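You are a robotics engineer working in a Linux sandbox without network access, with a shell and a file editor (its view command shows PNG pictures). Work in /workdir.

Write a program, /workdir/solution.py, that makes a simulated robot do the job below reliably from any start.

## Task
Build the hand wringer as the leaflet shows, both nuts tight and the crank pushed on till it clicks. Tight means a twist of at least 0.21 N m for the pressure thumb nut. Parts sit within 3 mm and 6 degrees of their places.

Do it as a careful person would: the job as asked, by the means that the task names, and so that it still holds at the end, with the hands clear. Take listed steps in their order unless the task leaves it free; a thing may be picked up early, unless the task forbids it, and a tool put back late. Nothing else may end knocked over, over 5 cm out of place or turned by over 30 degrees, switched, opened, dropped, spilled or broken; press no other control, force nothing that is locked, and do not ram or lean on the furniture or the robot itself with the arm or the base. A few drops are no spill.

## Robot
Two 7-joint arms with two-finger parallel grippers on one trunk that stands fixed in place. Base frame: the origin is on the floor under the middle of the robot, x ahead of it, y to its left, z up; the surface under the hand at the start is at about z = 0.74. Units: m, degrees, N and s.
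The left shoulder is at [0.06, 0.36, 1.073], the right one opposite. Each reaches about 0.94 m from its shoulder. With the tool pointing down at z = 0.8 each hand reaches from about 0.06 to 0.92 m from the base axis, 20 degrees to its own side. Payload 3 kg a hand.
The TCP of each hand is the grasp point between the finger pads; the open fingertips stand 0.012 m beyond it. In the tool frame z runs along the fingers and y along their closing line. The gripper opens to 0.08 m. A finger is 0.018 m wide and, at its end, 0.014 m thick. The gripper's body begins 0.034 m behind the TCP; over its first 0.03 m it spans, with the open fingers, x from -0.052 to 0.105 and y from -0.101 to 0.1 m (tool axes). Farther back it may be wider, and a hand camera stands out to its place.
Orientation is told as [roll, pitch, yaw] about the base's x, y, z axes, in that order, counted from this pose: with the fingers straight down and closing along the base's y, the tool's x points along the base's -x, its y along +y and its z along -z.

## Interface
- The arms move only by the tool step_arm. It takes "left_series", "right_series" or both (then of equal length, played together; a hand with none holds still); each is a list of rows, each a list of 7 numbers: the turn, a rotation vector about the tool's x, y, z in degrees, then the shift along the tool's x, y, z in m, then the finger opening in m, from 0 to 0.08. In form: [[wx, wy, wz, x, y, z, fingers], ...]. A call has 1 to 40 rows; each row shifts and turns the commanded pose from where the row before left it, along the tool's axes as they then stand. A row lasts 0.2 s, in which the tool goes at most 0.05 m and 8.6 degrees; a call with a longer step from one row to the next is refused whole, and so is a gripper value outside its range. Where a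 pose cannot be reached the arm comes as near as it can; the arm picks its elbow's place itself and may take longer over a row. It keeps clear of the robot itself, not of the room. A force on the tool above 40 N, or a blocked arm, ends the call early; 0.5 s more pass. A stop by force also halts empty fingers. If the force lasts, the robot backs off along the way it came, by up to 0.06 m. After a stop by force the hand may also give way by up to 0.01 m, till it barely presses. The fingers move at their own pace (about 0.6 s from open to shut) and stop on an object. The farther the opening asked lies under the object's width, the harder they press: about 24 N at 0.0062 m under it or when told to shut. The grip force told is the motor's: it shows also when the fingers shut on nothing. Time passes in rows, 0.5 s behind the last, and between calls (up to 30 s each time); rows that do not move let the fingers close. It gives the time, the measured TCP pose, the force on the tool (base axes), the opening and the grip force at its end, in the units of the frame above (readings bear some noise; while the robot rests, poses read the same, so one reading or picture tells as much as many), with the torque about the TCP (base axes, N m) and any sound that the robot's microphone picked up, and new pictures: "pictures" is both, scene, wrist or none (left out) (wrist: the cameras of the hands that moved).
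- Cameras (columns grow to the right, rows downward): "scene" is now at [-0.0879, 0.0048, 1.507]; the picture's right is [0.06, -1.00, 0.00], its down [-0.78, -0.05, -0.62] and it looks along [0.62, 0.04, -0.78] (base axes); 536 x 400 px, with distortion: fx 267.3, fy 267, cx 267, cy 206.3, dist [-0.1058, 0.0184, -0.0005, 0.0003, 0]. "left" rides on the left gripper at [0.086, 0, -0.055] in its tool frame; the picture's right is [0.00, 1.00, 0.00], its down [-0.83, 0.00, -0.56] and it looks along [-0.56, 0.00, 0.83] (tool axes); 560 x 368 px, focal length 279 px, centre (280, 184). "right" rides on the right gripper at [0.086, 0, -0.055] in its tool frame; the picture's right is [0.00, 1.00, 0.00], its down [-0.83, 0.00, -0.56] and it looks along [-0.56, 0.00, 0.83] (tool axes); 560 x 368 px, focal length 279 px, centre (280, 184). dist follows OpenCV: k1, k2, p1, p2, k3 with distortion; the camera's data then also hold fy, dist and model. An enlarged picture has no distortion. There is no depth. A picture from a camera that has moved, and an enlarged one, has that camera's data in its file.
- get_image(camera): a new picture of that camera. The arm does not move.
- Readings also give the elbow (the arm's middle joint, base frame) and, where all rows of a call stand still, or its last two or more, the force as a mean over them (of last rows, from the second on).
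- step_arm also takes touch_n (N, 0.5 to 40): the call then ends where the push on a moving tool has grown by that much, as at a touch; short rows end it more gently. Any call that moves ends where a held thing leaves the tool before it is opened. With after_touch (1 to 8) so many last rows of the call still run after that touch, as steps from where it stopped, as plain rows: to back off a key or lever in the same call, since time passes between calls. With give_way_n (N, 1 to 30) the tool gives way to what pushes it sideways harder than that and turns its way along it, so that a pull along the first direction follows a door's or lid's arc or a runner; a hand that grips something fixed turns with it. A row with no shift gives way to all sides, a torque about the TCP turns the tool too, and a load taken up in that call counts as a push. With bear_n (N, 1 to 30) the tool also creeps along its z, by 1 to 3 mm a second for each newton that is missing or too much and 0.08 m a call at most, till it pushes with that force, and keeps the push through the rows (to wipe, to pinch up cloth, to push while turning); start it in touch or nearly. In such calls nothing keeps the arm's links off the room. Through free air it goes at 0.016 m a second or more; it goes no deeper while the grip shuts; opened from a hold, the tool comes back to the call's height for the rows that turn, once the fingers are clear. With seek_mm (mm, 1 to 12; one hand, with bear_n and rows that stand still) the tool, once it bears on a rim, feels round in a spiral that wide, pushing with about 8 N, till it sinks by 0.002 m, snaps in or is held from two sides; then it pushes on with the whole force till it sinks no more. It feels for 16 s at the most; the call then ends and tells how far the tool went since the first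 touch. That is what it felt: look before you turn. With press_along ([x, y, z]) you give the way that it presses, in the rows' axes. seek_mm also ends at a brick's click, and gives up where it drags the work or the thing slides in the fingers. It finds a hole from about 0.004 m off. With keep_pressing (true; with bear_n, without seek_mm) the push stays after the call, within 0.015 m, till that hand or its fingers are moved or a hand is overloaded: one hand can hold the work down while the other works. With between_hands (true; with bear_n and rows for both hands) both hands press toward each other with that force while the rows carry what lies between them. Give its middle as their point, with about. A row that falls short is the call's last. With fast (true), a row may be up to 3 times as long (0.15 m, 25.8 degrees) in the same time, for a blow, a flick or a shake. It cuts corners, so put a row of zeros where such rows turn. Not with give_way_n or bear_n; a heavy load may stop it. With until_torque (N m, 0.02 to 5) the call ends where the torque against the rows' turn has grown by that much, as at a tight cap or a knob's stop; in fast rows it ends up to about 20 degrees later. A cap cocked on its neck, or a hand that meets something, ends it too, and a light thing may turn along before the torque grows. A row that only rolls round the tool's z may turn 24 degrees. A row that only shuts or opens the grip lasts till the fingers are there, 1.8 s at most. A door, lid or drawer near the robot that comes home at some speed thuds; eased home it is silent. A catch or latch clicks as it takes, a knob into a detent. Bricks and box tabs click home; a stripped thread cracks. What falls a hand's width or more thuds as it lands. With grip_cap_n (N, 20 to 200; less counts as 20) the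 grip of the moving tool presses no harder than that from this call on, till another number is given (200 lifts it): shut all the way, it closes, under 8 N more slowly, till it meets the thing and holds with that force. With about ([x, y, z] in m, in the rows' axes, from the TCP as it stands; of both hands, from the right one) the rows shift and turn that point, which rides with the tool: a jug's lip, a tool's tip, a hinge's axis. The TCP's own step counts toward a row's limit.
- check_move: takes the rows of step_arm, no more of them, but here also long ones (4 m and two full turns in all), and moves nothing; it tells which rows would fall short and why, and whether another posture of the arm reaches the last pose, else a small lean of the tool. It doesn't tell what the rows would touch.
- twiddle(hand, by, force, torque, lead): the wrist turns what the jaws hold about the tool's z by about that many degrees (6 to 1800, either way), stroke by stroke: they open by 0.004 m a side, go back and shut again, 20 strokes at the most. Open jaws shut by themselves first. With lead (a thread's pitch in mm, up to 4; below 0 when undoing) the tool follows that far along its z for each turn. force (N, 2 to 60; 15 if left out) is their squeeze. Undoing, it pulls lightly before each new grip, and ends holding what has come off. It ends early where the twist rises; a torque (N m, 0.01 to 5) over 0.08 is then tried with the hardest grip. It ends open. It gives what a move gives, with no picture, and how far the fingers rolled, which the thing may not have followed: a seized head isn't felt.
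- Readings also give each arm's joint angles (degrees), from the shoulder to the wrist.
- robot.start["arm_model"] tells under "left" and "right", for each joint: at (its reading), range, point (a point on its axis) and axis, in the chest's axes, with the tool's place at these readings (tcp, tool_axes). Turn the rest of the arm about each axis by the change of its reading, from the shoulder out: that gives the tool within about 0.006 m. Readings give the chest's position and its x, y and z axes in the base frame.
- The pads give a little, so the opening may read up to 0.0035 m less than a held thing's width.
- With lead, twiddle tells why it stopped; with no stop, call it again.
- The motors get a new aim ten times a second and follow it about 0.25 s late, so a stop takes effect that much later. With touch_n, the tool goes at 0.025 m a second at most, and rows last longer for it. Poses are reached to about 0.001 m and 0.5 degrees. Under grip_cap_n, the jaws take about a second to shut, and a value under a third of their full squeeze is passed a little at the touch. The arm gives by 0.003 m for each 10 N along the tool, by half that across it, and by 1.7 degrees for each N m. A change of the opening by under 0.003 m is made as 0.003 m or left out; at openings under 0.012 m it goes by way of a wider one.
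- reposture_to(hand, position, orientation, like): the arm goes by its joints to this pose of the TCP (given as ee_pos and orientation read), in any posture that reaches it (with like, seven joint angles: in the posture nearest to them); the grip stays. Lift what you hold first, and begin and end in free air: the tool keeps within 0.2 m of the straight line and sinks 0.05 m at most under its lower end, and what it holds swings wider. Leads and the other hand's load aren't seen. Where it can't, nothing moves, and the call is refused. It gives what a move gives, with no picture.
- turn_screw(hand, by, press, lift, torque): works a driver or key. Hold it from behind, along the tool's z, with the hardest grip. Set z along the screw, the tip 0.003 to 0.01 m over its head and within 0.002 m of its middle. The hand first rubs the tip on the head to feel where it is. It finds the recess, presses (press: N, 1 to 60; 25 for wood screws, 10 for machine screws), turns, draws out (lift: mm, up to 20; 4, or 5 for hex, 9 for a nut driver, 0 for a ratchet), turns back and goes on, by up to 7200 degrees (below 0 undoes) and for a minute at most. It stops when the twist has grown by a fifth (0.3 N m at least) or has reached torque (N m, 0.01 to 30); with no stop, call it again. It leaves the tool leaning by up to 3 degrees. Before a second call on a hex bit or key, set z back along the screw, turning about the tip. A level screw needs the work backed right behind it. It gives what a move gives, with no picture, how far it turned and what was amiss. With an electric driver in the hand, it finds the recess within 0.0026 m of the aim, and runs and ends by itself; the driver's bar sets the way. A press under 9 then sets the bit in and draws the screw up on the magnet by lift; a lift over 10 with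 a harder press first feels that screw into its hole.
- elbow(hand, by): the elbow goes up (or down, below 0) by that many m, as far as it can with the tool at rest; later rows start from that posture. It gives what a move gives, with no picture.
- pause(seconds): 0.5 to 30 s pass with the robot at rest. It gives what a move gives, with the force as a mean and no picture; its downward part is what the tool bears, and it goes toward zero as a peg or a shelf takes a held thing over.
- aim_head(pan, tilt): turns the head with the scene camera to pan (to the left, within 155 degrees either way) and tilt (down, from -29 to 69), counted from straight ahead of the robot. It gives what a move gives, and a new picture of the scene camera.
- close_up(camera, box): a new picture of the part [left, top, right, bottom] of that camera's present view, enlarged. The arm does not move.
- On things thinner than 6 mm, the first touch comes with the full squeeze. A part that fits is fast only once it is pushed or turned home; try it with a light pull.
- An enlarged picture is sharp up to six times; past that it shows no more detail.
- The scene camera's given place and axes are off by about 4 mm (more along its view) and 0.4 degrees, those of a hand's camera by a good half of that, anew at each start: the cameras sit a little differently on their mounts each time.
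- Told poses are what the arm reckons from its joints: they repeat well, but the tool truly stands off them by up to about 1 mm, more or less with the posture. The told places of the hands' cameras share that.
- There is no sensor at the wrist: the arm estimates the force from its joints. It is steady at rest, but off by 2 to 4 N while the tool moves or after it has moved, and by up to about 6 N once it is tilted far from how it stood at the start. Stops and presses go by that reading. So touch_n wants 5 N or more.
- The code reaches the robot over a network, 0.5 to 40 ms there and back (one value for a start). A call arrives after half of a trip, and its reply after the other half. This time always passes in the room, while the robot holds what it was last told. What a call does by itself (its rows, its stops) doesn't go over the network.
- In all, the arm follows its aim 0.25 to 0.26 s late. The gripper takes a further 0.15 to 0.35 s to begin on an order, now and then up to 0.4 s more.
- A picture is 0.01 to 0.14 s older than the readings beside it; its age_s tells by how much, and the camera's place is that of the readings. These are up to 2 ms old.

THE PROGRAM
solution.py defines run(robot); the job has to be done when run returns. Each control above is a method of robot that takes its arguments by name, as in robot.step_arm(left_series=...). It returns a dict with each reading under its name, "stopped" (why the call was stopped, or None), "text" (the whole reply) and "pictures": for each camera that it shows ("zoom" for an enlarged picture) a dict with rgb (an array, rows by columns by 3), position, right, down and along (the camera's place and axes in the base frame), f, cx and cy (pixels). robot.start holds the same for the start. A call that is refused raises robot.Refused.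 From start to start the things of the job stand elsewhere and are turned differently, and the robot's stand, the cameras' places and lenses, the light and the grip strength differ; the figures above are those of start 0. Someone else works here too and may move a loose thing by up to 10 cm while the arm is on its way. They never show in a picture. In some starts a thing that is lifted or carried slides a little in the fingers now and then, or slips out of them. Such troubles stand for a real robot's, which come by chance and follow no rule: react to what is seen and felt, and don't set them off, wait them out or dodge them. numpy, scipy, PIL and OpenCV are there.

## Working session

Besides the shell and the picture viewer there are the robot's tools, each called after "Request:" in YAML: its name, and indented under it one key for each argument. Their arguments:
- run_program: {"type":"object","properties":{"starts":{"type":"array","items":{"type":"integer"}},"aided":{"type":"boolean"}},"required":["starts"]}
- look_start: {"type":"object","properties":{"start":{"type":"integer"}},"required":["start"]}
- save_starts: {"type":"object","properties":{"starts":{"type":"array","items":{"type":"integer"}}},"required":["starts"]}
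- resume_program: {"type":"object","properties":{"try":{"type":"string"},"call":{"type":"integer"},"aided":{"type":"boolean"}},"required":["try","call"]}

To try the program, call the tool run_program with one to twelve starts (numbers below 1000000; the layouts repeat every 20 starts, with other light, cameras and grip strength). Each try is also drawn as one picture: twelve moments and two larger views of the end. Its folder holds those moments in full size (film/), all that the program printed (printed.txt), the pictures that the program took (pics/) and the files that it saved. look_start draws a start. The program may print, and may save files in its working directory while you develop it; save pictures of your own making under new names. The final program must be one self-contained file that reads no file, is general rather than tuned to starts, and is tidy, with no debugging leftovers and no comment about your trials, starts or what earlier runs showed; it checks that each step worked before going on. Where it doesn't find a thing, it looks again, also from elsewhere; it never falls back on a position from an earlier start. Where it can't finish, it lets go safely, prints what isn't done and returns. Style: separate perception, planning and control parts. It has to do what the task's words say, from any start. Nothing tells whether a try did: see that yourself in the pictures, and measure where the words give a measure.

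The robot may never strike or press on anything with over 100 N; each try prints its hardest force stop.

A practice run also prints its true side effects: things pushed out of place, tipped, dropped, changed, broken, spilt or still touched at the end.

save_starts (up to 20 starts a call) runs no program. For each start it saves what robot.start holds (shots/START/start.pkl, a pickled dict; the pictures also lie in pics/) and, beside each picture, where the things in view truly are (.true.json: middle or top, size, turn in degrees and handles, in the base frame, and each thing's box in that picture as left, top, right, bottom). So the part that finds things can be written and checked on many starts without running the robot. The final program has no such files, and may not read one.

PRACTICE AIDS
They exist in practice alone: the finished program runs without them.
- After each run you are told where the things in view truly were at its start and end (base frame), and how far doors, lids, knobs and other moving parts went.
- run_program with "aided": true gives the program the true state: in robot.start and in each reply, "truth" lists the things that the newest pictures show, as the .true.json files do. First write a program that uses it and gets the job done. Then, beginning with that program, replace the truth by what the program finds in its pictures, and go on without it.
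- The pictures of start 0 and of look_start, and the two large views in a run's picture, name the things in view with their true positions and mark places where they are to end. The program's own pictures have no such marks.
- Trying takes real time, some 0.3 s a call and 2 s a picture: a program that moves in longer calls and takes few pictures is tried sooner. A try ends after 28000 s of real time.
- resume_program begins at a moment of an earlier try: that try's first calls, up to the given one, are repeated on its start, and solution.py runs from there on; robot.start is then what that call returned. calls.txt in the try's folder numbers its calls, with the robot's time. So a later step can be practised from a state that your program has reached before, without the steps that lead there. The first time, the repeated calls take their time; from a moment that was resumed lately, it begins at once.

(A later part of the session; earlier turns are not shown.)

```bash
cd /workdir; cat src/70_job.py
```

```text
# ---------------------------------------------------------------- the job

ATTEMPTS = 8
NUT_TORQUE, LIGHT_SQUEEZE, HARD_SQUEEZE = 0.24, 15, 40
HANDLE_PUSH, HUB_PUSH = 15, 28
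PRESSED = -1.5 * MM
# Offsets (mm) for the tries at a seat: in the plane of the fingers, and along their closing line.
SEARCH = (0, 0), (0, 0), (1.5, 0), (-1.5, 0), (0, 1.5), (0, -1.5), (3, 0), (-3, 0)


class Insertion:
    """Brings the held part into its seat. Depths tell how far it still has to go."""

    def __init__(self, lookout, seat, end):
        self.lookout, self.mover, self.arms, self.scene = lookout, lookout.mover, lookout.arms, lookout.scene
        self.seat, self.hold, self.hand = seat, lookout.mover.hold, end.hand
        self.goal = inverse(standing(self.scene.bed.pose)) @ end.pose

    @property
    def way_out(self):
        return self.scene.bed.pose[:3, :3] @ self.seat.way_out

    @property
    def depth(self):
        return (self.hold.thing.pose - self.scene.bed.pose @ self.goal)[:3, 3] @ self.way_out

    def tool_at(self, depth):
        return shift(depth * self.way_out) @ self.scene.bed.pose @ self.goal @ self.hold.grasp

    def straight_to(self, depth):
        return shift((depth - self.depth) * self.way_out) @ self.arms.pose(self.hand)

    def line_up(self):
        """Measures the held part and the bed in the same pictures; returns whether the bed showed."""
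        entry = apply(self.scene.bed.pose @ shift(self.seat.lead * self.seat.way_out) @ self.goal, self.seat.shape.points)
        sight = self.lookout.look(self.hand, np.vstack([self.hold.thing.points(), entry]), 0.008)
        self.lookout.measure_hold(self.hold, sight)
        if self.hold.has_slid():
            raise Trouble(f"the {self.seat.shape.name} has slid in the fingers")
        return self.lookout.find_bed([sight.close, sight.wide], others=self.hold.thing.solids())

    def peek(self):
        """Finds the bed from both sides, past a part that hides it."""
        above, obstacles, seen = self.arms.pose(self.hand), self.mover.obstacles(), []
        for side in (-1, 1):
            tools = [raised(above @ shift(side * length * Y), 0.03) for length in (0.13, 0.1)]
            tool = next((tool for tool in tools if obstacles.clearance(self.hand, tool, WIDE_OPEN) > 0.015
                         and self.mover.can_visit(self.hand, [tool])), None)
            if tool is not None:
                self.mover.travel(self.hand, tool)
                sight = self.lookout.look(self.hand, self.scene.bed.points(), 0.01)
                if self.lookout.find_bed([sight.close, sight.wide], others=self.hold.thing.solids()):
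                    seen.append(self.scene.bed.pose)
        if not seen:
            raise Trouble("the bed does not show under the hand")
        self.scene.move_bed(nudged(seen[0], difference(seen[-1], seen[0]) / 2))

    def feed(self, depth, stride, aside=None):
        """Creeps to the depth, going on after a touch as long as that gains ground; returns whether it got there."""
        start, goal = self.arms.pose(self.hand), self.straight_to(depth)
        if aside is not None:
            start, goal = (shift(aside) @ self.tool_at(d) for d in (self.depth, depth))
        touched, before = self.mover.creep(self.hand, goal, stride, 8, start), self.seat.lead - 2 * MM
        while touched and max(depth, 0) + MM < self.depth < before - 1.5 * MM:
            before = self.depth
            touched = self.mover.creep(self.hand, self.straight_to(depth), stride, 10)
        return not touched or self.depth < max(depth, 0) + MM

    def back_out(self):
        self.mover.glide(self.hand, self.straight_to(self.seat.lead + 0.02), pace=0.3)

    def enter(self):
        """Feeds the part in until its seat has caught it."""
        seat, lead = self.seat, self.seat.lead
        over_rods = 0 if seat.shape is CRANK else (TALL_ROD + 45) * MM - self.goal[2, 3]
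        height = max(lead + 0.025, over_rods)
        self.mover.travel(self.hand, self.tool_at(height))
        if not self.line_up():
            self.peek()
            self.mover.travel(self.hand, self.tool_at(height))
        for offsets in SEARCH:
            self.mover.glide(self.hand, self.tool_at(lead + 0.02), pace=0.5)
            self.line_up()
            across = self.tool_at(0)[:3, 1]
            aside = MM * np.array(offsets) @ [np.cross(self.way_out, across), across]
            self.mover.glide(self.hand, *(shift(aside) @ self.tool_at(lead + gap) for gap in (0.012, 0.006)), pace=0.2)
            if self.feed(seat.catch, 2 * MM, aside):
                return
            self.back_out()
        raise Trouble(f"the {seat.shape.name} does not go into its place")


class Builder:
    """Takes the leaflet's steps in their order and checks each."""

    def __init__(self, robot):
        self.arms, self.scene, self.planner = Arms(robot), Scene(), Planner(robot.start["chest position"])
        self.mover = Mover(self.arms, self.planner.reach, self.scene)
        self.lookout = Lookout(self.mover, self.planner)
        self.steps = make_steps()
        self.seats = [seat for step in self.steps for seat in step]
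        self.fast = set()  # the seats of the nuts that are tight and of the crank once it has clicked

    def build(self):
        self.lookout.get_bearings()
        if self.scene.missing(self.scene.things):
            self.lookout.search()
        self.scene.bed.pose = self.planner.crank_end(self.seats, self.scene)
        for step in self.steps:
            self.complete(step)

    def is_done(self, seat):
        return seat.part is not None and (seat.shape not in (NUT, CRANK) or seat in self.fast)

    def complete(self, step):
        trouble = Trouble(f"the {step[0].shape.name} could not be brought to its place")
        for _ in range(ATTEMPTS * len(step)):
            try:
                self.advance(step)
            except Trouble as error:
                trouble = error
                with contextlib.suppress(Trouble):
                    self.recover()
            if all(map(self.is_done, step)):
                return
        raise trouble

    def advance(self, step):
        """Does the next thing that the step needs."""
        shape, strays = step[0].shape, self.scene.strays()
        empty = [seat for seat in step if seat.part is None]
        if not empty:
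            seat = next(seat for seat in step if not self.is_done(seat))
            return self.tighten(seat) if shape is NUT else self.push_home(seat)
        if strays and strays[0].shape is not shape:
            return self.set_aside(strays[0])
        seat, thing, pick = self.planner.assign(empty, strays[:1] or self.lookout.loose(shape), self.scene)
        self.lookout.inspect(thing, pick)
        bed, obstacles = self.scene.bed.pose, obstacles_in(self.scene, thing)
        way = self.first_feasible(self.planner.to_seat(thing.pose, seat, bed, obstacles))
        if way:
            return self.fit(thing, seat, *way)
        blocker = self.planner.blocker(thing, self.scene)
        if blocker:
            return self.set_aside(blocker)
        return self.relay(thing, self.planner.by_table(thing, seat, bed, self.scene.ground, obstacles))

    def first_feasible(self, ways):
        return next(((pick, end) for _, pick, end in itertools.islice(ways, 12)
                     if self.mover.can_visit(pick.hand, [pick.tool, end.tool])), None)

    def reach_for(self, thing, pick):
        approach = inverse(thing.pose) @ pick.tool
        self.arms.opening[pick.hand] = pick.opening
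        self.mover.travel(pick.hand, backed_off(pick.tool, 0.055))
        self.lookout.confirm(pick.hand, thing)
        self.mover.take(replace(pick, tool=thing.pose @ approach), thing)

    def pick_up(self, thing, pick):
        self.reach_for(thing, pick)
        self.mover.rise(pick.hand, 0.03)
        if pick.grasp.width > THIN_WALL:
            self.lookout.measure_hold(self.mover.hold)

    def relay(self, thing, ways):
        """Lays the thing down elsewhere."""
        way = self.first_feasible(ways)
        if not way:
            raise Trouble(f"no grasp takes the {thing.shape.name} where it has to go")
        pick, end = way
        self.pick_up(thing, pick)
        self.mover.lay_down(end.pose, end.opening)

    def set_aside(self, thing):
        self.lookout.inspect(thing)
        obstacles = obstacles_in(self.scene, thing)
        picks = list(self.planner.free_picks(thing.shape, thing.pose, obstacles))
        self.relay(thing, self.planner.to_open(thing, picks, self.scene.ground, obstacles))

    def fit(self, thing, seat, pick, end):
        self.pick_up(thing, pick)
        insertion = Insertion(self.lookout, seat, end)
        insertion.enter()
        if seat.shape is CRANK:
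            self.arms.sounds = ""
            insertion.feed(4 * MM, 2 * MM)
            if self.mover.push_till_click(end.hand, -insertion.way_out, HANDLE_PUSH):
                self.fast.add(seat)
        elif seat.shape is NUT:
            insertion.feed(6 * MM, 1.5 * MM)
        else:
            height = self.planner.release_height(seat, replace(end, tool=insertion.tool_at(0)), self.mover.obstacles())
            outward = 0.6 * MM * np.sign(seat.pose[0, 3]) * self.scene.bed.pose[:3, 0]
            insertion.feed(height or PRESSED, 4 * MM if height else 2 * MM, outward if seat.shape in (MIDDLE, UPPER) else None)
        self.mover.let_go(end.opening)
        seat.part = thing
        self.scene.fix(thing)
        self.mover.rise(end.hand, 0.05)
        if seat.shape not in (CRANK, NUT):
            thing.pose = seat.shape.nearest_twin(self.scene.bed.pose @ seat.pose, thing.pose)
            self.verify(seat, end.hand)

    def verify(self, seat, hand):
        """Checks a stacked part. A roller is centred, so that its shoulders pass between the blocks."""
        offset = self.lookout.check(seat, seat.part, hand)
        for _ in range(4):
            if offset is None:
                break
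            roller = next((other.part for other in self.seats[::-1] if other.shape in ROLLERS and other.part), None)
            if seat.is_propped(offset):
                high_end = seat.pose[0, 3] or offset[0] - 0.08 * offset[4]
                self.slide(roller, -1.3 * MM * np.sign(high_end))
            elif seat.shape in ROLLERS and abs(offset[0]) > 0.9 * MM and offset[2] < 10 * MM:
                self.slide(roller, -0.85 * offset[0])
            else:
                break
            offset = self.lookout.check(seat, seat.part, hand)
        if offset is None or not seat.accepts(offset):
            self.give_up(seat, offset is not None)

    def give_up(self, seat, seen):
        """Counts the seat's part as loose again."""
        seat.part.fixed = False
        if not seen:
            self.scene.forget(seat.part)
        seat.part = None
        raise Trouble(f"the {seat.shape.name} does not sit in its place")

    def slide(self, roller, length):
        """Shifts a roller along the bed in its bearings."""
        obstacles = obstacles_in(self.scene, roller)
        picks = self.planner.picks(roller.shape, roller.pose, 30)
        way = self.first_feasible(self.planner.pairs(picks, picks, obstacles))
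        if way:
            pick = way[0]
            self.reach_for(roller, pick)
            self.mover.hold = None
            goal = shift(length * self.scene.bed.pose[:3, 0]) @ self.arms.pose(pick.hand)
            for _ in range(3):
                short = (goal - self.arms.pose(pick.hand))[:3, 3] @ self.scene.bed.pose[:3, 0]
                if short * np.sign(length) > 0.25 * MM:
                    self.mover.play({pick.hand: [shift(short * self.scene.bed.pose[:3, 0]) @ self.arms.pose(pick.hand)]})
            self.arms.grip(pick.hand, pick.opening)
            self.mover.rise(pick.hand, 0.05)

    def tighten(self, seat):
        """Turns the nut until it resists at the foot of its thread; that loosens the other one."""
        nut, obstacles = seat.part, obstacles_in(self.scene, seat.part)
        hand, tool = next(((hand, tool) for hand, tool in self.planner.at_nut(nut.pose, obstacles)[:8]
                           if self.mover.can_visit(hand, [tool])), (None, None))
        if hand is None:
            raise Trouble("no hand reaches the thumb nut")
        resists, heights = False, []
        for _ in range(8):
            self.arms.opening[hand] = NUT_OPENING
            self.mover.travel(hand, moved_to(tool, nut.pose[:3, 3] + 0.055 * Z))
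            offset = self.lookout.measure_seated(seat, nut, self.lookout.look(hand, nut.points(), 0.02))
            offset = self.lookout.check(seat, nut, hand) if offset is None else offset
            if offset is None or np.linalg.norm(offset[:2]) > 3 * MM:
                self.give_up(seat, False)
            heights.append(offset[2])
            if resists and offset[2] < 3 * MM:
                self.fast = {seat} if heights[0] - heights[-1] > 1.5 * MM else self.fast | {seat}
                return
            goal = moved_to(tool, (self.scene.bed.pose @ raised(seat.pose, offset[2] + 9 * MM))[:3, 3])
            self.mover.travel(hand, raised(goal, 0.04))
            self.mover.creep(hand, goal, 4 * MM)
            if resists:
                self.arms.screw(hand, -400, LIGHT_SQUEEZE, 1.0)
            resists = self.run_down(hand, offset[2] + resists * THREAD_PITCH * MM)
            self.mover.rise(hand, 0.035)
        raise Trouble("the thumb nut does not get tight")

    def run_down(self, hand, height):
        """Turns the nut in the jaws down from that height; returns whether it then withstands the hardest grip."""
        if height > 6 * MM:
            felt = self.arms.screw(hand, 900, LIGHT_SQUEEZE, NUT_TORQUE)
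        else:
            felt = self.arms.screw(hand, 360 * (max(0.0, height) / MM / THREAD_PITCH + 1), HARD_SQUEEZE, NUT_TORQUE)
        return all(self.arms.wring(hand) > (0.25 if felt else 0.45) * MM for _ in range(3))

    def push_home(self, seat):
        """Pushes the crank, which sits on its shaft, straight on with the fingertips."""
        stances = self.planner.at_hub(seat, self.scene.bed.pose, obstacles_in(self.scene, seat.part))
        stance = next((stance for stance in stances if self.mover.can_visit(stance.hand, [stance.tool])), None)
        if stance is None:
            raise Trouble("no hand reaches the crank's hub")
        hand, way_out = stance.hand, self.scene.bed.pose[:3, :3] @ seat.way_out
        before = shift(seat.lead * way_out) @ stance.tool
        self.arms.opening[hand], self.arms.sounds = 0.0, ""
        self.mover.travel(hand, before)
        touched = self.mover.creep(hand, shift(-5 * MM * way_out) @ stance.tool, 2 * MM, 6)
        if touched and self.mover.push_till_click(hand, -way_out, HUB_PUSH):
            self.fast.add(seat)
        self.mover.glide(hand, before, pace=0.3)
        self.mover.rise(hand, 0.05)
        if not touched:
            self.give_up(seat, False)
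        if seat not in self.fast:
            raise Trouble("the crank does not click")

    def put_back(self):
        """Lays the held thing down where it came from or, failing that, in the open."""
        hold, obstacles = self.mover.hold, self.mover.obstacles()
        shape, opening = hold.thing.shape, min(hold.width + 0.012, WIDE_OPEN)
        pick = Stance(hold.hand, Grasp(hold.grasp, hold.width), self.arms.pose(hold.hand), 0, 0)
        ways = self.planner.to_open(replace(hold.thing, pose=hold.origin), [pick], self.scene.ground, obstacles)
        lay_low = apply(hold.origin, shape.points)[:, 2].min() < TABLE_Z + 0.016
        fits = obstacles.clearance(hold.hand, hold.origin @ hold.grasp, opening) > 0
        poses = itertools.chain([hold.origin] * bool(lay_low and fits), (end.pose for _, _, end in ways), [hold.origin])
        for pose in itertools.islice(poses, 4):
            try:
                return self.mover.hold and self.mover.lay_down(pose, opening)
            except Trouble:
                continue
        if self.mover.hold:
            self.mover.let_go(opening)
            self.scene.forget(hold.thing)

    def recover(self):
        """Empties the hands and brings the arms back to their sides."""
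        if self.mover.hold:
            self.put_back()
        for hand in sorted(HANDS, key=lambda hand: -distance(self.arms.pose(hand), PARKED[hand])):
            self.mover.park(hand)
            with contextlib.suppress(Trouble):
                self.arms.reposture(hand, PARKED[hand])


def run(robot):
    builder = Builder(robot)
    try:
        builder.build()
    except (Trouble, robot.Refused) as trouble:
        undone = ", ".join(seat.shape.name for seat in builder.seats if not builder.is_done(seat))
        print(f"Stopped: {trouble}. Not done: {undone}.")
    try:
        builder.recover()
    except (Trouble, robot.Refused) as trouble:
        print(f"The hands could not be drawn clear: {trouble}.")
```

```bash
cd /workdir; cat dev/build.sh; cat dev/dbg.py; dev/build.sh dev/dbg.py; python -c "import ast;ast.parse(open('solution.py').read())"; cp -r src /tmp/src_023
```

```text
#!/bin/bash
# build.sh [extra dev files...] -> solution.py
cd /workdir; cat src/*.py "$@" > solution.py; python -m py_compile solution.py && wc -l solution.py

# ======== DEBUG
import pickle, time, traceback, sys
np.set_printoptions(precision=2, suppress=True, linewidth=200)
def mmdeg(d): return np.r_[d[:3]*1e3, np.degrees(d[3:])]
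_LOG = open('log.txt', 'w', buffering=1); _N = [0]; _B = [None]; _CALLS=[0]
def log(*a): print(f'[{_CALLS[0]} t{_B[0].arms.reading["time"]:.0f} c{time.process_time():.0f}]', *a, file=_LOG)
def _pack(v): return dict(png=cv2.imencode('.webp', np.clip(v.rgb, 0, 255).astype(np.uint8), [cv2.IMWRITE_WEBP_QUALITY, 95])[1], lens=(v.f, *(v.centre + .5)), camera=v.camera, blinds=[(s.pose, s.half) for s in v.blinds], tint=v.tint)
def _sol(ss): return [(s.pose, s.half, s.round) for s in ss]
def keep(name, views, **extra):
    _N[0] += 1
    pickle.dump(dict(views=[_pack(v) for v in views], **extra), open(f'k{_N[0]:03d}_{name}.pkl', 'wb'))
    return f'k{_N[0]:03d}'
def short(shape): return shape.name.split()[0][:3] + shape.name.split()[-1][:2]
_track = track
_LAST = [None]
def track(views, shape, pose, shifts_mm, turns_degrees, frame=np.eye(4), others=()):
    fit = _track(views, shape, pose, shifts_mm, turns_degrees, frame, others)
    who = sys._getframe(1).f_code.co_name
    if who not in ('measure_seated', 'recognise', '<listcomp>'):
        k = keep(who + '_' + short(shape), views, shape=shape.name, prior=pose, pose=fit.pose, spreads=(shifts_mm, turns_degrees), frame=frame, others=_sol(others))
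        log(' ', k, who, short(shape), f's={fit.support:.2f} n={fit.count}', mmdeg(difference(inverse(frame) @ fit.pose, inverse(frame) @ pose)))
    elif who == 'measure_seated' and (_LAST[0] is None or fit.support > _LAST[0].support): _LAST[0] = fit
    return fit
_recognise = recognise
def recognise(view, thing, ground, others):
    r = _recognise(view, thing, ground, others)
    k = keep('recognise_' + short(thing.shape), [view], shape=r.shape.name, prior=thing.pose, pose=r.pose, others=_sol(others), was=thing.shape.name)
    log(' ', k, 'recognise', short(thing.shape), '->', short(r.shape), f'q={r.quality:.2f}', r.pose[:3, 3] * 1e3, 'd', mmdeg(difference(r.pose, r.shape.nearest_twin(thing.pose, r.pose))), 'flat' if levelled(r.shape, r.pose) is not None else 'LEAN')
    return r
def wrap(cls, name, before=None, after=None):
    f = getattr(cls, name)
    def g(self, *a, **k):
        if before: before(self, *a, **k)
        try: r = f(self, *a, **k)
        except Trouble as e:
            if not getattr(e, 'told', 0): e.told = 1; log('TROUBLE in', name, ':', e)
            raise
        if after: after(self, r, *a, **k)
        return r
    setattr(cls, name, g)
def _ms(self, r, seat, thing, sight):
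    k = keep('seated_' + short(seat.shape), [sight.close], shape=seat.shape.name, prior=self.scene.bed.pose @ seat.pose, pose=thing.pose, others=_sol(self.scene.cover(thing)), bed=self.scene.bed.pose)
    log(' ', k, 'SEATED', short(seat.shape), f'end {np.sign(seat.pose[0, 3]):.0f} s={_LAST[0].support:.2f}', None if r is None else mmdeg(r)); _LAST[0] = None
wrap(Lookout, 'measure_seated', after=_ms)
wrap(Lookout, 'calibrate', after=lambda s, r, h: log('mount', h, mmdeg(difference(r, np.eye(4))), 'bed', s.scene.bed.pose[:3, 3] * 1e3, round(heading(s.scene.bed.pose[:3, 0]), 2)))
def _upd(s, r, views):
    k = keep('survey', views, things=[(t.shape.name, t.pose, t.quality, t.fixed) for t in s.things])
    log(k, 'stock', ' '.join(f'{short(t.shape)}:{t.quality:.2f}' for t in s.things if not t.fixed), 'missing', [short(x) for x in s.missing(s.things)])
wrap(Scene, 'update', after=_upd)
def _way(s, r, ways):
    if not r: return log('NOWAY', sys._getframe(2).f_code.co_name)
    p, e = r; R = s.planner.reach[p.hand]
    log('WAY', sys._getframe(2).f_code.co_name, p.hand, 'pick', p.tool[:3, 3], f'yaw {R.wrist(p.tool)[0]:.0f} lean {lean_of(p.tool):.0f} open {p.opening:.3f} w {p.grasp.width:.3f} cost {p.cost:.1f}', 'end', e.tool[:3, 3], f'yaw {R.wrist(e.tool)[0]:.0f} lean {lean_of(e.tool):.0f} open {e.opening:.3f} cost {e.cost:.1f}')
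wrap(Builder, 'first_feasible', after=_way)
wrap(Builder, 'slide', before=lambda s, r, l: log('SLIDE', short(r.shape), round(l * 1e3, 2)))
wrap(Builder, 'set_aside', before=lambda s, t: log('ASIDE', short(t.shape)))
wrap(Insertion, 'back_out', before=lambda s: log('MISS', short(s.seat.shape), f'depth {s.depth * 1e3:.1f} lead {s.seat.lead * 1e3:.0f}'))
wrap(Insertion, 'feed', after=lambda s, r, d, *a: log('  feed', short(s.seat.shape), r, f'to {d * 1e3:.1f} at {s.depth * 1e3:.1f}', 'off', mmdeg(difference(inverse(s.scene.bed.pose) @ s.arms.pose(s.hand), inverse(s.scene.bed.pose) @ s.tool_at(s.depth)))))
wrap(Mover, 'push_till_click', after=lambda s, r, h, w, m: log('CLICK' if r else 'NOCLICK', m, s.arms.force(h), apply(inverse(s.scene.bed.pose), s.arms.pose(h)[:3, 3]) * 1e3))
wrap(Lookout, 'measure_hold', after=lambda s, r, h, *a: log('    held', mmdeg(difference(inverse(h.grasp), inverse(h.gripped)))))
wrap(Builder, 'advance'); wrap(Builder, 'recover', before=lambda s: log('recover', s.mover.hold and short(s.mover.hold.thing.shape)))
wrap(Mover, 'lay_down'); wrap(Lookout, 'get_bearings')
def _wrist(s, hand):
    m = s.robot.start['arm_model'][hand]; q = s.reading[hand + '_joint angles']; T = np.eye(4)
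    for i in range(5): T = T @ shift(m['point'][i]) @ turn(unit(np.array(m['axis'][i])), q[i] - m['at'][i]) @ shift(-np.array(m['point'][i]))
    return (apply(T, np.array(m['point'][5])) + s.robot.start['chest position'] - wrist_centre(hand, s.pose(hand))) * 1e3
wrap(Arms, 'grip', after=lambda s, r, h, o: lean_of(s.pose(h)) > 18 and log('  wrist', h, round(lean_of(s.pose(h))), _wrist(s, h).round(), s.reading[h + '_joint angles']))
wrap(Mover, 'take', after=lambda s, r, st, t: log('  grip force', s.arms.reading[st.hand + '_finger_force'], 'w', s.arms.width(st.hand)))
def _creep(s, r, hand, goal, *a, **k): log('  creep', 'TOUCH' if r else 'free', mmdeg(difference(s.arms.pose(hand), goal)), 'F', np.array(s.arms.reading[hand + '_wrist_force']), 'w', s.arms.width(hand))
wrap(Mover, 'creep', after=_creep)
def _fol(s, r, paths, **k):
    if r and 'touch_n' not in k: log('  STOP', r)
    for line in s.reading['text'].splitlines():
        if 'heard' in line or 'short' in line: log('  TEXT', line[:200])
wrap(Arms, 'follow', after=_fol)
wrap(Arms, 'can_follow', after=lambda s, r, h, p: r or log('  cannot follow', h, p[-1][:3, 3]))
_TW = []
def _noted(s, r, reading):
    if 'fingers rolled' in reading: log('SCREW', reading['stopped'], reading.get('fingers rolled'), reading.get('strokes'), [l for l in reading['text'].splitlines() if 'heard' in l])
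wrap(Arms, 'note', after=_noted)
wrap(Arms, 'roll', after=lambda s, r, h, d: _TW.append(s.reading[h + '_torque'][2]))
wrap(Arms, 'wring', before=lambda s, h: _TW.clear(), after=lambda s, r, h: log('WRING', round(r * 1e3, 2), 'T', np.array(_TW), s.pose(h)[:3, 3] * 1e3))
class _Count:
    def __init__(self, robot): self._r = robot; self.start = robot.start; self.Refused = robot.Refused
    def __getattr__(self, n):
        f = getattr(self._r, n)
        def g(**k):
            _CALLS[0] += 1
            return f(**k)
        return g
_init = Builder.__init__
def _newinit(self, robot): _init(self, robot); _B[0] = self
Builder.__init__ = _newinit
def _state(b):
    return dict(things=[(t.shape.name, t.pose, t.quality, t.fixed) for t in b.scene.things], mount=b.arms.mount, tint=b.arms.tint, opening=dict(b.arms.opening),
                ground=(b.scene.ground.table, b.scene.ground.bare.astype(np.float16), _sol(b.scene.ground.boards)), tight=[s in b.fast for s in b.seats], parts=[s.part and b.scene.things.index(s.part) for s in b.seats])
def _save(b, *a): pickle.dump(_state(b), open(f'state{_CALLS[0]:04d}.pkl', 'wb'))
wrap(Builder, 'advance', before=_save)
UPTO = 99
_steps = make_steps
def make_steps(): return _steps()[:UPTO]
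_run = run
def run(robot):
    try: _run(_Count(robot))
    except Exception: log(traceback.format_exc()); print(traceback.format_exc()[-600:])
    import resource; log('END'); print('cpu', round(time.process_time()), 'MB', resource.getrusage(0).ru_maxrss // 1024, 'misses', sum('MISS' in l for l in open('log.txt')), 'troubles', sum('TROUBLE' in l for l in open('log.txt')))
2441 solution.py
```

```bash
cd /workdir; cat src/50_control.py
```

```text
# ---------------------------------------------------------------- control

class Trouble(Exception):
    """A step did not work; the message says which."""


class Arms:
    """The two arms with their grippers and cameras."""

    def __init__(self, robot):
        self.robot, self.reading, self.sounds = robot, robot.start, ""
        self.opening = dict.fromkeys(HANDS, WIDE_OPEN)
        self.mount, self.tint = {}, {}
        for hand in HANDS:
            picture = robot.start["pictures"][hand]
            camera = shift(picture["position"])
            camera[:3, :3] = Rotation.from_matrix(np.c_[picture["right"], picture["down"], picture["along"]]).as_matrix()
            self.mount[hand] = inverse(self.pose(hand)) @ camera
            self.tint[hand] = wood_tint(picture["rgb"].astype(np.float32))

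    def pose(self, hand):
        pose = shift(self.reading[hand + "_ee_pos"])
        pose[:3, :3] = Rotation.from_euler("xyz", self.reading[hand + "_orientation"], degrees=True).as_matrix()
        return pose @ DOWN

    def width(self, hand):
        return self.reading[hand + "_width"]

    def force(self, hand):
        return np.array(self.reading[hand + "_wrist_force"])

    def note(self, reading):
        self.reading = reading
        self.sounds += "".join(line for line in reading["text"].splitlines() if "heard" in line)
        return reading["stopped"]

    def heard_click(self):
        return "snap" in self.sounds or "click" in self.sounds

    def rows(self, hand, poses):
        moves = [inverse(before) @ after for before, after in zip([self.pose(hand), *poses], poses)]
        return [[*np.degrees(difference(move, np.eye(4))[3:]).tolist(), *move[:3, 3].tolist(), self.opening[hand]]
                for move in moves]

    def follow(self, paths, **options):
        """Plays a path of poses for each hand named; returns why it stopped early, or None."""
        length = max(map(len, paths.values()))
        series = {hand: self.rows(hand, path + path[-1:] * (length - len(path))) for hand, path in paths.items()}
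        for first in range(0, length, 40):
            batch = {hand + "_series": rows[first:first + 40] for hand, rows in series.items()}
            try:
                if self.note(self.robot.step_arm(**batch, **options)):
                    return self.reading["stopped"]
            except self.robot.Refused as refusal:
                raise Trouble(f"a move was refused: {refusal}") from None
        return None

    def can_follow(self, hand, poses):
        try:
            reply = self.robot.check_move(**{hand + "_series": self.rows(hand, thinned(np.array(poses), 40))})
        except self.robot.Refused:
            return False
        return "fall short" not in reply["text"]

    def reposture(self, hand, tool):
        """Goes to the pose by the joints, in a posture like the one at the start."""
        orientation = Rotation.from_matrix((tool @ DOWN)[:3, :3]).as_euler("xyz", degrees=True)
        try:
            self.note(self.robot.reposture_to(hand=hand, position=tool[:3, 3].tolist(), orientation=orientation.tolist(),
                                              like=list(self.robot.start[hand + "_joint angles"])))
        except self.robot.Refused as refusal:
            raise Trouble(f"the {hand} arm cannot get back: {refusal}") from None

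    def grip(self, hand, opening):
        self.opening[hand] = opening
        self.follow({hand: [self.pose(hand)] * 2})

    def roll(self, hand, degrees):
        """Turns the tool about its own axis."""
        self.follow({hand: [self.pose(hand) @ turn(Z, degrees * share) for share in steps(0, 1, 20 / (abs(degrees) + 1))[1:]]})

    def screw(self, hand, degrees, squeeze, torque):
        """Turns the nut between the jaws and unwinds the open hand; returns whether the torque was reached."""
        model, before = self.robot.start["arm_model"][hand], self.reading[hand + "_joint angles"][-1]
        lead = float(np.copysign(THREAD_PITCH, degrees))
        stop = self.note(self.robot.twiddle(hand=hand, by=degrees, force=squeeze, torque=torque, lead=lead))
        self.grip(hand, NUT_OPENING)
        sense = np.sign(np.dot(model["axis"][-1], model["tool_axes"][2]))
        self.roll(hand, sense * (before - self.reading[hand + "_joint angles"][-1]))
        return "torque" in (stop or "")

    def wring(self, hand):
        """One stroke with the hardest grip; returns how far the jaws were heaved by the nut's corners slipping past."""
        self.roll(hand, -30)
        self.grip(hand, 0.0)
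        widths = [self.width(hand)]
        for _ in range(9):
            self.roll(hand, 7)
            widths.append(self.width(hand))
        self.grip(hand, NUT_OPENING)
        self.roll(hand, -33)
        return np.ptp(widths)

    def as_view(self, hand, picture):
        tool, lens = self.pose(hand), (picture["f"], picture["cx"], picture["cy"])
        blinds = [solid.placed(tool) for solid in fingers(self.width(hand))]
        return View(picture["rgb"], lens, tool @ self.mount[hand], blinds, self.tint[hand])

    def picture(self, hand):
        self.follow({hand: [self.pose(hand)]}, pictures="wrist")
        return self.reading["pictures"][hand]

    def view(self, hand):
        return self.as_view(hand, self.picture(hand))

    def close_view(self, hand, wide, points, margin):
        """An enlarged picture of where the points show in the wide view."""
        pixels = np.clip(wide.project(points), 0, wide.extent)
        span = np.ptp(pixels, axis=0) + 2 * margin * wide.pixels_per_metre(points.mean(0))
        size = wide.extent * np.clip(np.max(span / wide.extent), 0.25, 1)
        corner = np.clip((pixels.min(0) + pixels.max(0) - size) / 2, 0, wide.extent - size)
        window = np.round(np.r_[corner, corner + size]).astype(int).tolist()
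        return self.as_view(hand, self.robot.close_up(camera=hand, box=window)["pictures"]["zoom"])

    def mosaic(self, hand):
        """The whole view at twice the detail, pieced together from four enlarged pictures."""
        plain = self.picture(hand)
        height, width = (size // 2 for size in plain["rgb"].shape[:2])

        def tile(left, top):
            rgb = self.robot.close_up(camera=hand, box=[left, top, left + width, top + height])["pictures"]["zoom"]["rgb"]
            rgb = cv2.resize(rgb, (2 * width, 2 * height))
            return rgb * (plain["rgb"][top:top + height, left:left + width].mean((0, 1)) / rgb.mean((0, 1)))

        rgb = np.vstack([np.hstack([tile(left, top) for left in (0, width)]) for top in (0, height)]).astype(np.float32)
        self.tint[hand] = wood_tint(rgb)
        return self.as_view(hand, {**plain, "rgb": rgb, **{key: 2 * plain[key] for key in ("f", "cx", "cy")}})


@dataclass(eq=False)
class Hold:
    """A thing in a hand. The tool's pose in the thing's frame was gripped at first and is grasp now."""
    hand: str
    thing: Thing
    gripped: np.ndarray
    grasp: np.ndarray
    width: float
    origin: np.ndarray

    def load(self):
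        return apply(inverse(self.grasp), self.thing.shape.points)

    def has_slid(self):
        return distance(self.grasp, self.gripped) > 9 * MM or angle(self.grasp, self.gripped) > 14


class Mover:
    """Moves the hands about the scene and keeps track of what they hold."""

    def __init__(self, arms, reach, scene):
        self.arms, self.reach, self.scene, self.hold = arms, reach, scene, None

    def obstacles(self):
        return obstacles_in(self.scene, self.hold and self.hold.thing)

    def path(self, hand, corners, pace=1.0):
        ends = zip([self.arms.pose(hand), *corners], corners)
        return [pose for start, goal in ends for pose in self.reach[hand].line(start, goal, pace)]

    def can_visit(self, hand, goals):
        """Whether the arm can go to these poses in turn, each time over the things between them."""
        obstacles = self.obstacles()
        corners = [c for start, goal in zip([self.arms.pose(hand), *goals], goals) for c in obstacles.detour(start, goal)]
        self.park(other_hand(hand))
        return self.arms.can_follow(hand, self.path(hand, corners, 3))

    def play(self, paths, **options):
        stop, hold = self.arms.follow(paths, **options), self.hold
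        if hold:
            hold.thing.pose = self.arms.pose(hold.hand) @ inverse(hold.grasp)
            if self.arms.width(hold.hand) < max(hold.width - 5 * MM, 0.4 * hold.width):
                self.hold = None
                self.scene.forget(hold.thing)
                raise Trouble(f"the {hold.thing.shape.name} left the fingers")
        return stop

    def glide(self, hand, *corners, pace=1.0):
        """Straight moves through free air."""
        stop = self.play({hand: self.path(hand, corners, pace)})
        if stop:
            raise Trouble(f"the {hand} arm was stopped: {stop}")

    def travel(self, hand, goal):
        """Goes up, over everything and down to the goal, with the other hand out of the way."""
        self.park(other_hand(hand))
        self.go(hand, goal)

    def go(self, hand, goal):
        load = self.hold.load() if self.hold and self.hold.hand == hand else None
        *corners, _ = self.obstacles().detour(self.arms.pose(hand), goal, load)
        if corners and np.linalg.norm((corners[-1] - goal)[:2, 3]) < MM:
            self.glide(hand, *corners)
            self.make_sure(hand, corners[-1])
            corners = []
        self.glide(hand, *corners, goal)
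        self.make_sure(hand, goal)

    def make_sure(self, hand, goal):
        def arrived():
            return distance(self.arms.pose(hand), goal) < 6 * MM and angle(self.arms.pose(hand), goal) < 3

        if not arrived() and distance(self.arms.pose(hand), goal) < 0.03:
            self.glide(hand, goal, pace=0.5)
        if not arrived():
            raise Trouble(f"the {hand} arm fell short")

    def park(self, hand):
        if distance(self.arms.pose(hand), PARKED[hand]) > 0.03:
            try:
                self.go(hand, PARKED[hand])
            except Trouble:
                if self.arms.pose(hand)[2, 3] < TABLE_Z + 0.2:
                    self.rise(hand, TABLE_Z + 0.22 - self.arms.pose(hand)[2, 3])
                self.arms.reposture(hand, PARKED[hand])

    def go_both(self, goals):
        obstacles = self.obstacles()
        stop = self.play({hand: self.path(hand, obstacles.detour(self.arms.pose(hand), goal)) for hand, goal in goals.items()})
        if stop:
            raise Trouble(f"the arms were stopped: {stop}")

    def creep(self, hand, goal, stride, touch=10, start=None):
        """Goes slowly along the line from start to the goal; returns whether something was touched on the way."""
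        start = self.arms.pose(hand) if start is None else start
        way = difference(goal, start)
        count = int(max(distance(goal, start) / stride, angle(goal, start) / 2)) + 1
        return bool(self.play({hand: [nudged(start, way * (k + 1) / count) for k in range(count)]}, touch_n=touch))

    def push_till_click(self, hand, way, most):
        """Pushes along the way with at most that force, then eases off; returns whether a click was heard."""
        def advance(length):
            self.play({hand: [shift(length * way) @ self.arms.pose(hand)]})
            return (resting - self.arms.force(hand)) @ way

        resting, force = self.arms.force(hand), 0.0
        for _ in range(20):
            if force < most and not self.arms.heard_click():
                force = advance(1.5 * MM)
        advance(-max(0.0, force) * 0.3 * MM)
        return self.arms.heard_click()

    def take(self, stance, thing):
        """Lowers the open hand round the thing and grips it."""
        hand, tool = stance.hand, stance.tool
        touched = self.creep(hand, backed_off(tool, 0.015), 5 * MM, start=backed_off(tool, 0.05))
        touched = touched or self.creep(hand, tool, 3 * MM, start=backed_off(tool, 0.015))
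        if touched and distance(self.arms.pose(hand), tool) > 3 * MM:
            self.scene.bumps.append(tool)
            raise Trouble(f"the fingers met something on the way to the {thing.shape.name}")
        self.arms.grip(hand, 0.0)
        if abs(self.arms.width(hand) - stance.grasp.width + MM) > 3 * MM:
            self.arms.grip(hand, stance.opening)
            raise Trouble(f"the fingers did not close on the {thing.shape.name}")
        miss = difference(inverse(tool) @ self.arms.pose(hand), np.eye(4))
        gripped = stance.grasp.pose @ nudged(np.eye(4), miss * [1, 0, 1, 0, 1, 0])
        self.hold = Hold(hand, thing, gripped, gripped, self.arms.width(hand), thing.pose)

    def let_go(self, opening):
        hold, self.hold = self.hold, None
        self.arms.grip(hold.hand, opening)

    def rise(self, hand, length):
        self.glide(hand, backed_off(self.arms.pose(hand), length), pace=0.6)

    def lay_down(self, pose, opening):
        """Sets the held thing down by touch and lets go of it."""
        hand, tool = self.hold.hand, pose @ self.hold.grasp
        self.travel(hand, raised(tool, 0.04))
        self.creep(hand, raised(tool, 8 * MM), 5 * MM, 8)
        if self.arms.pose(hand)[2, 3] < tool[2, 3] + 10 * MM:
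            self.creep(hand, raised(tool, -1.5 * MM), 2 * MM, 7)
        if self.arms.pose(hand)[2, 3] > tool[2, 3] + 7 * MM:
            self.scene.ground.block(pose[:2, 3])
            raise Trouble(f"something lies where the {self.hold.thing.shape.name} was to be put down")
        self.let_go(opening)
        self.rise(hand, 0.04)
```

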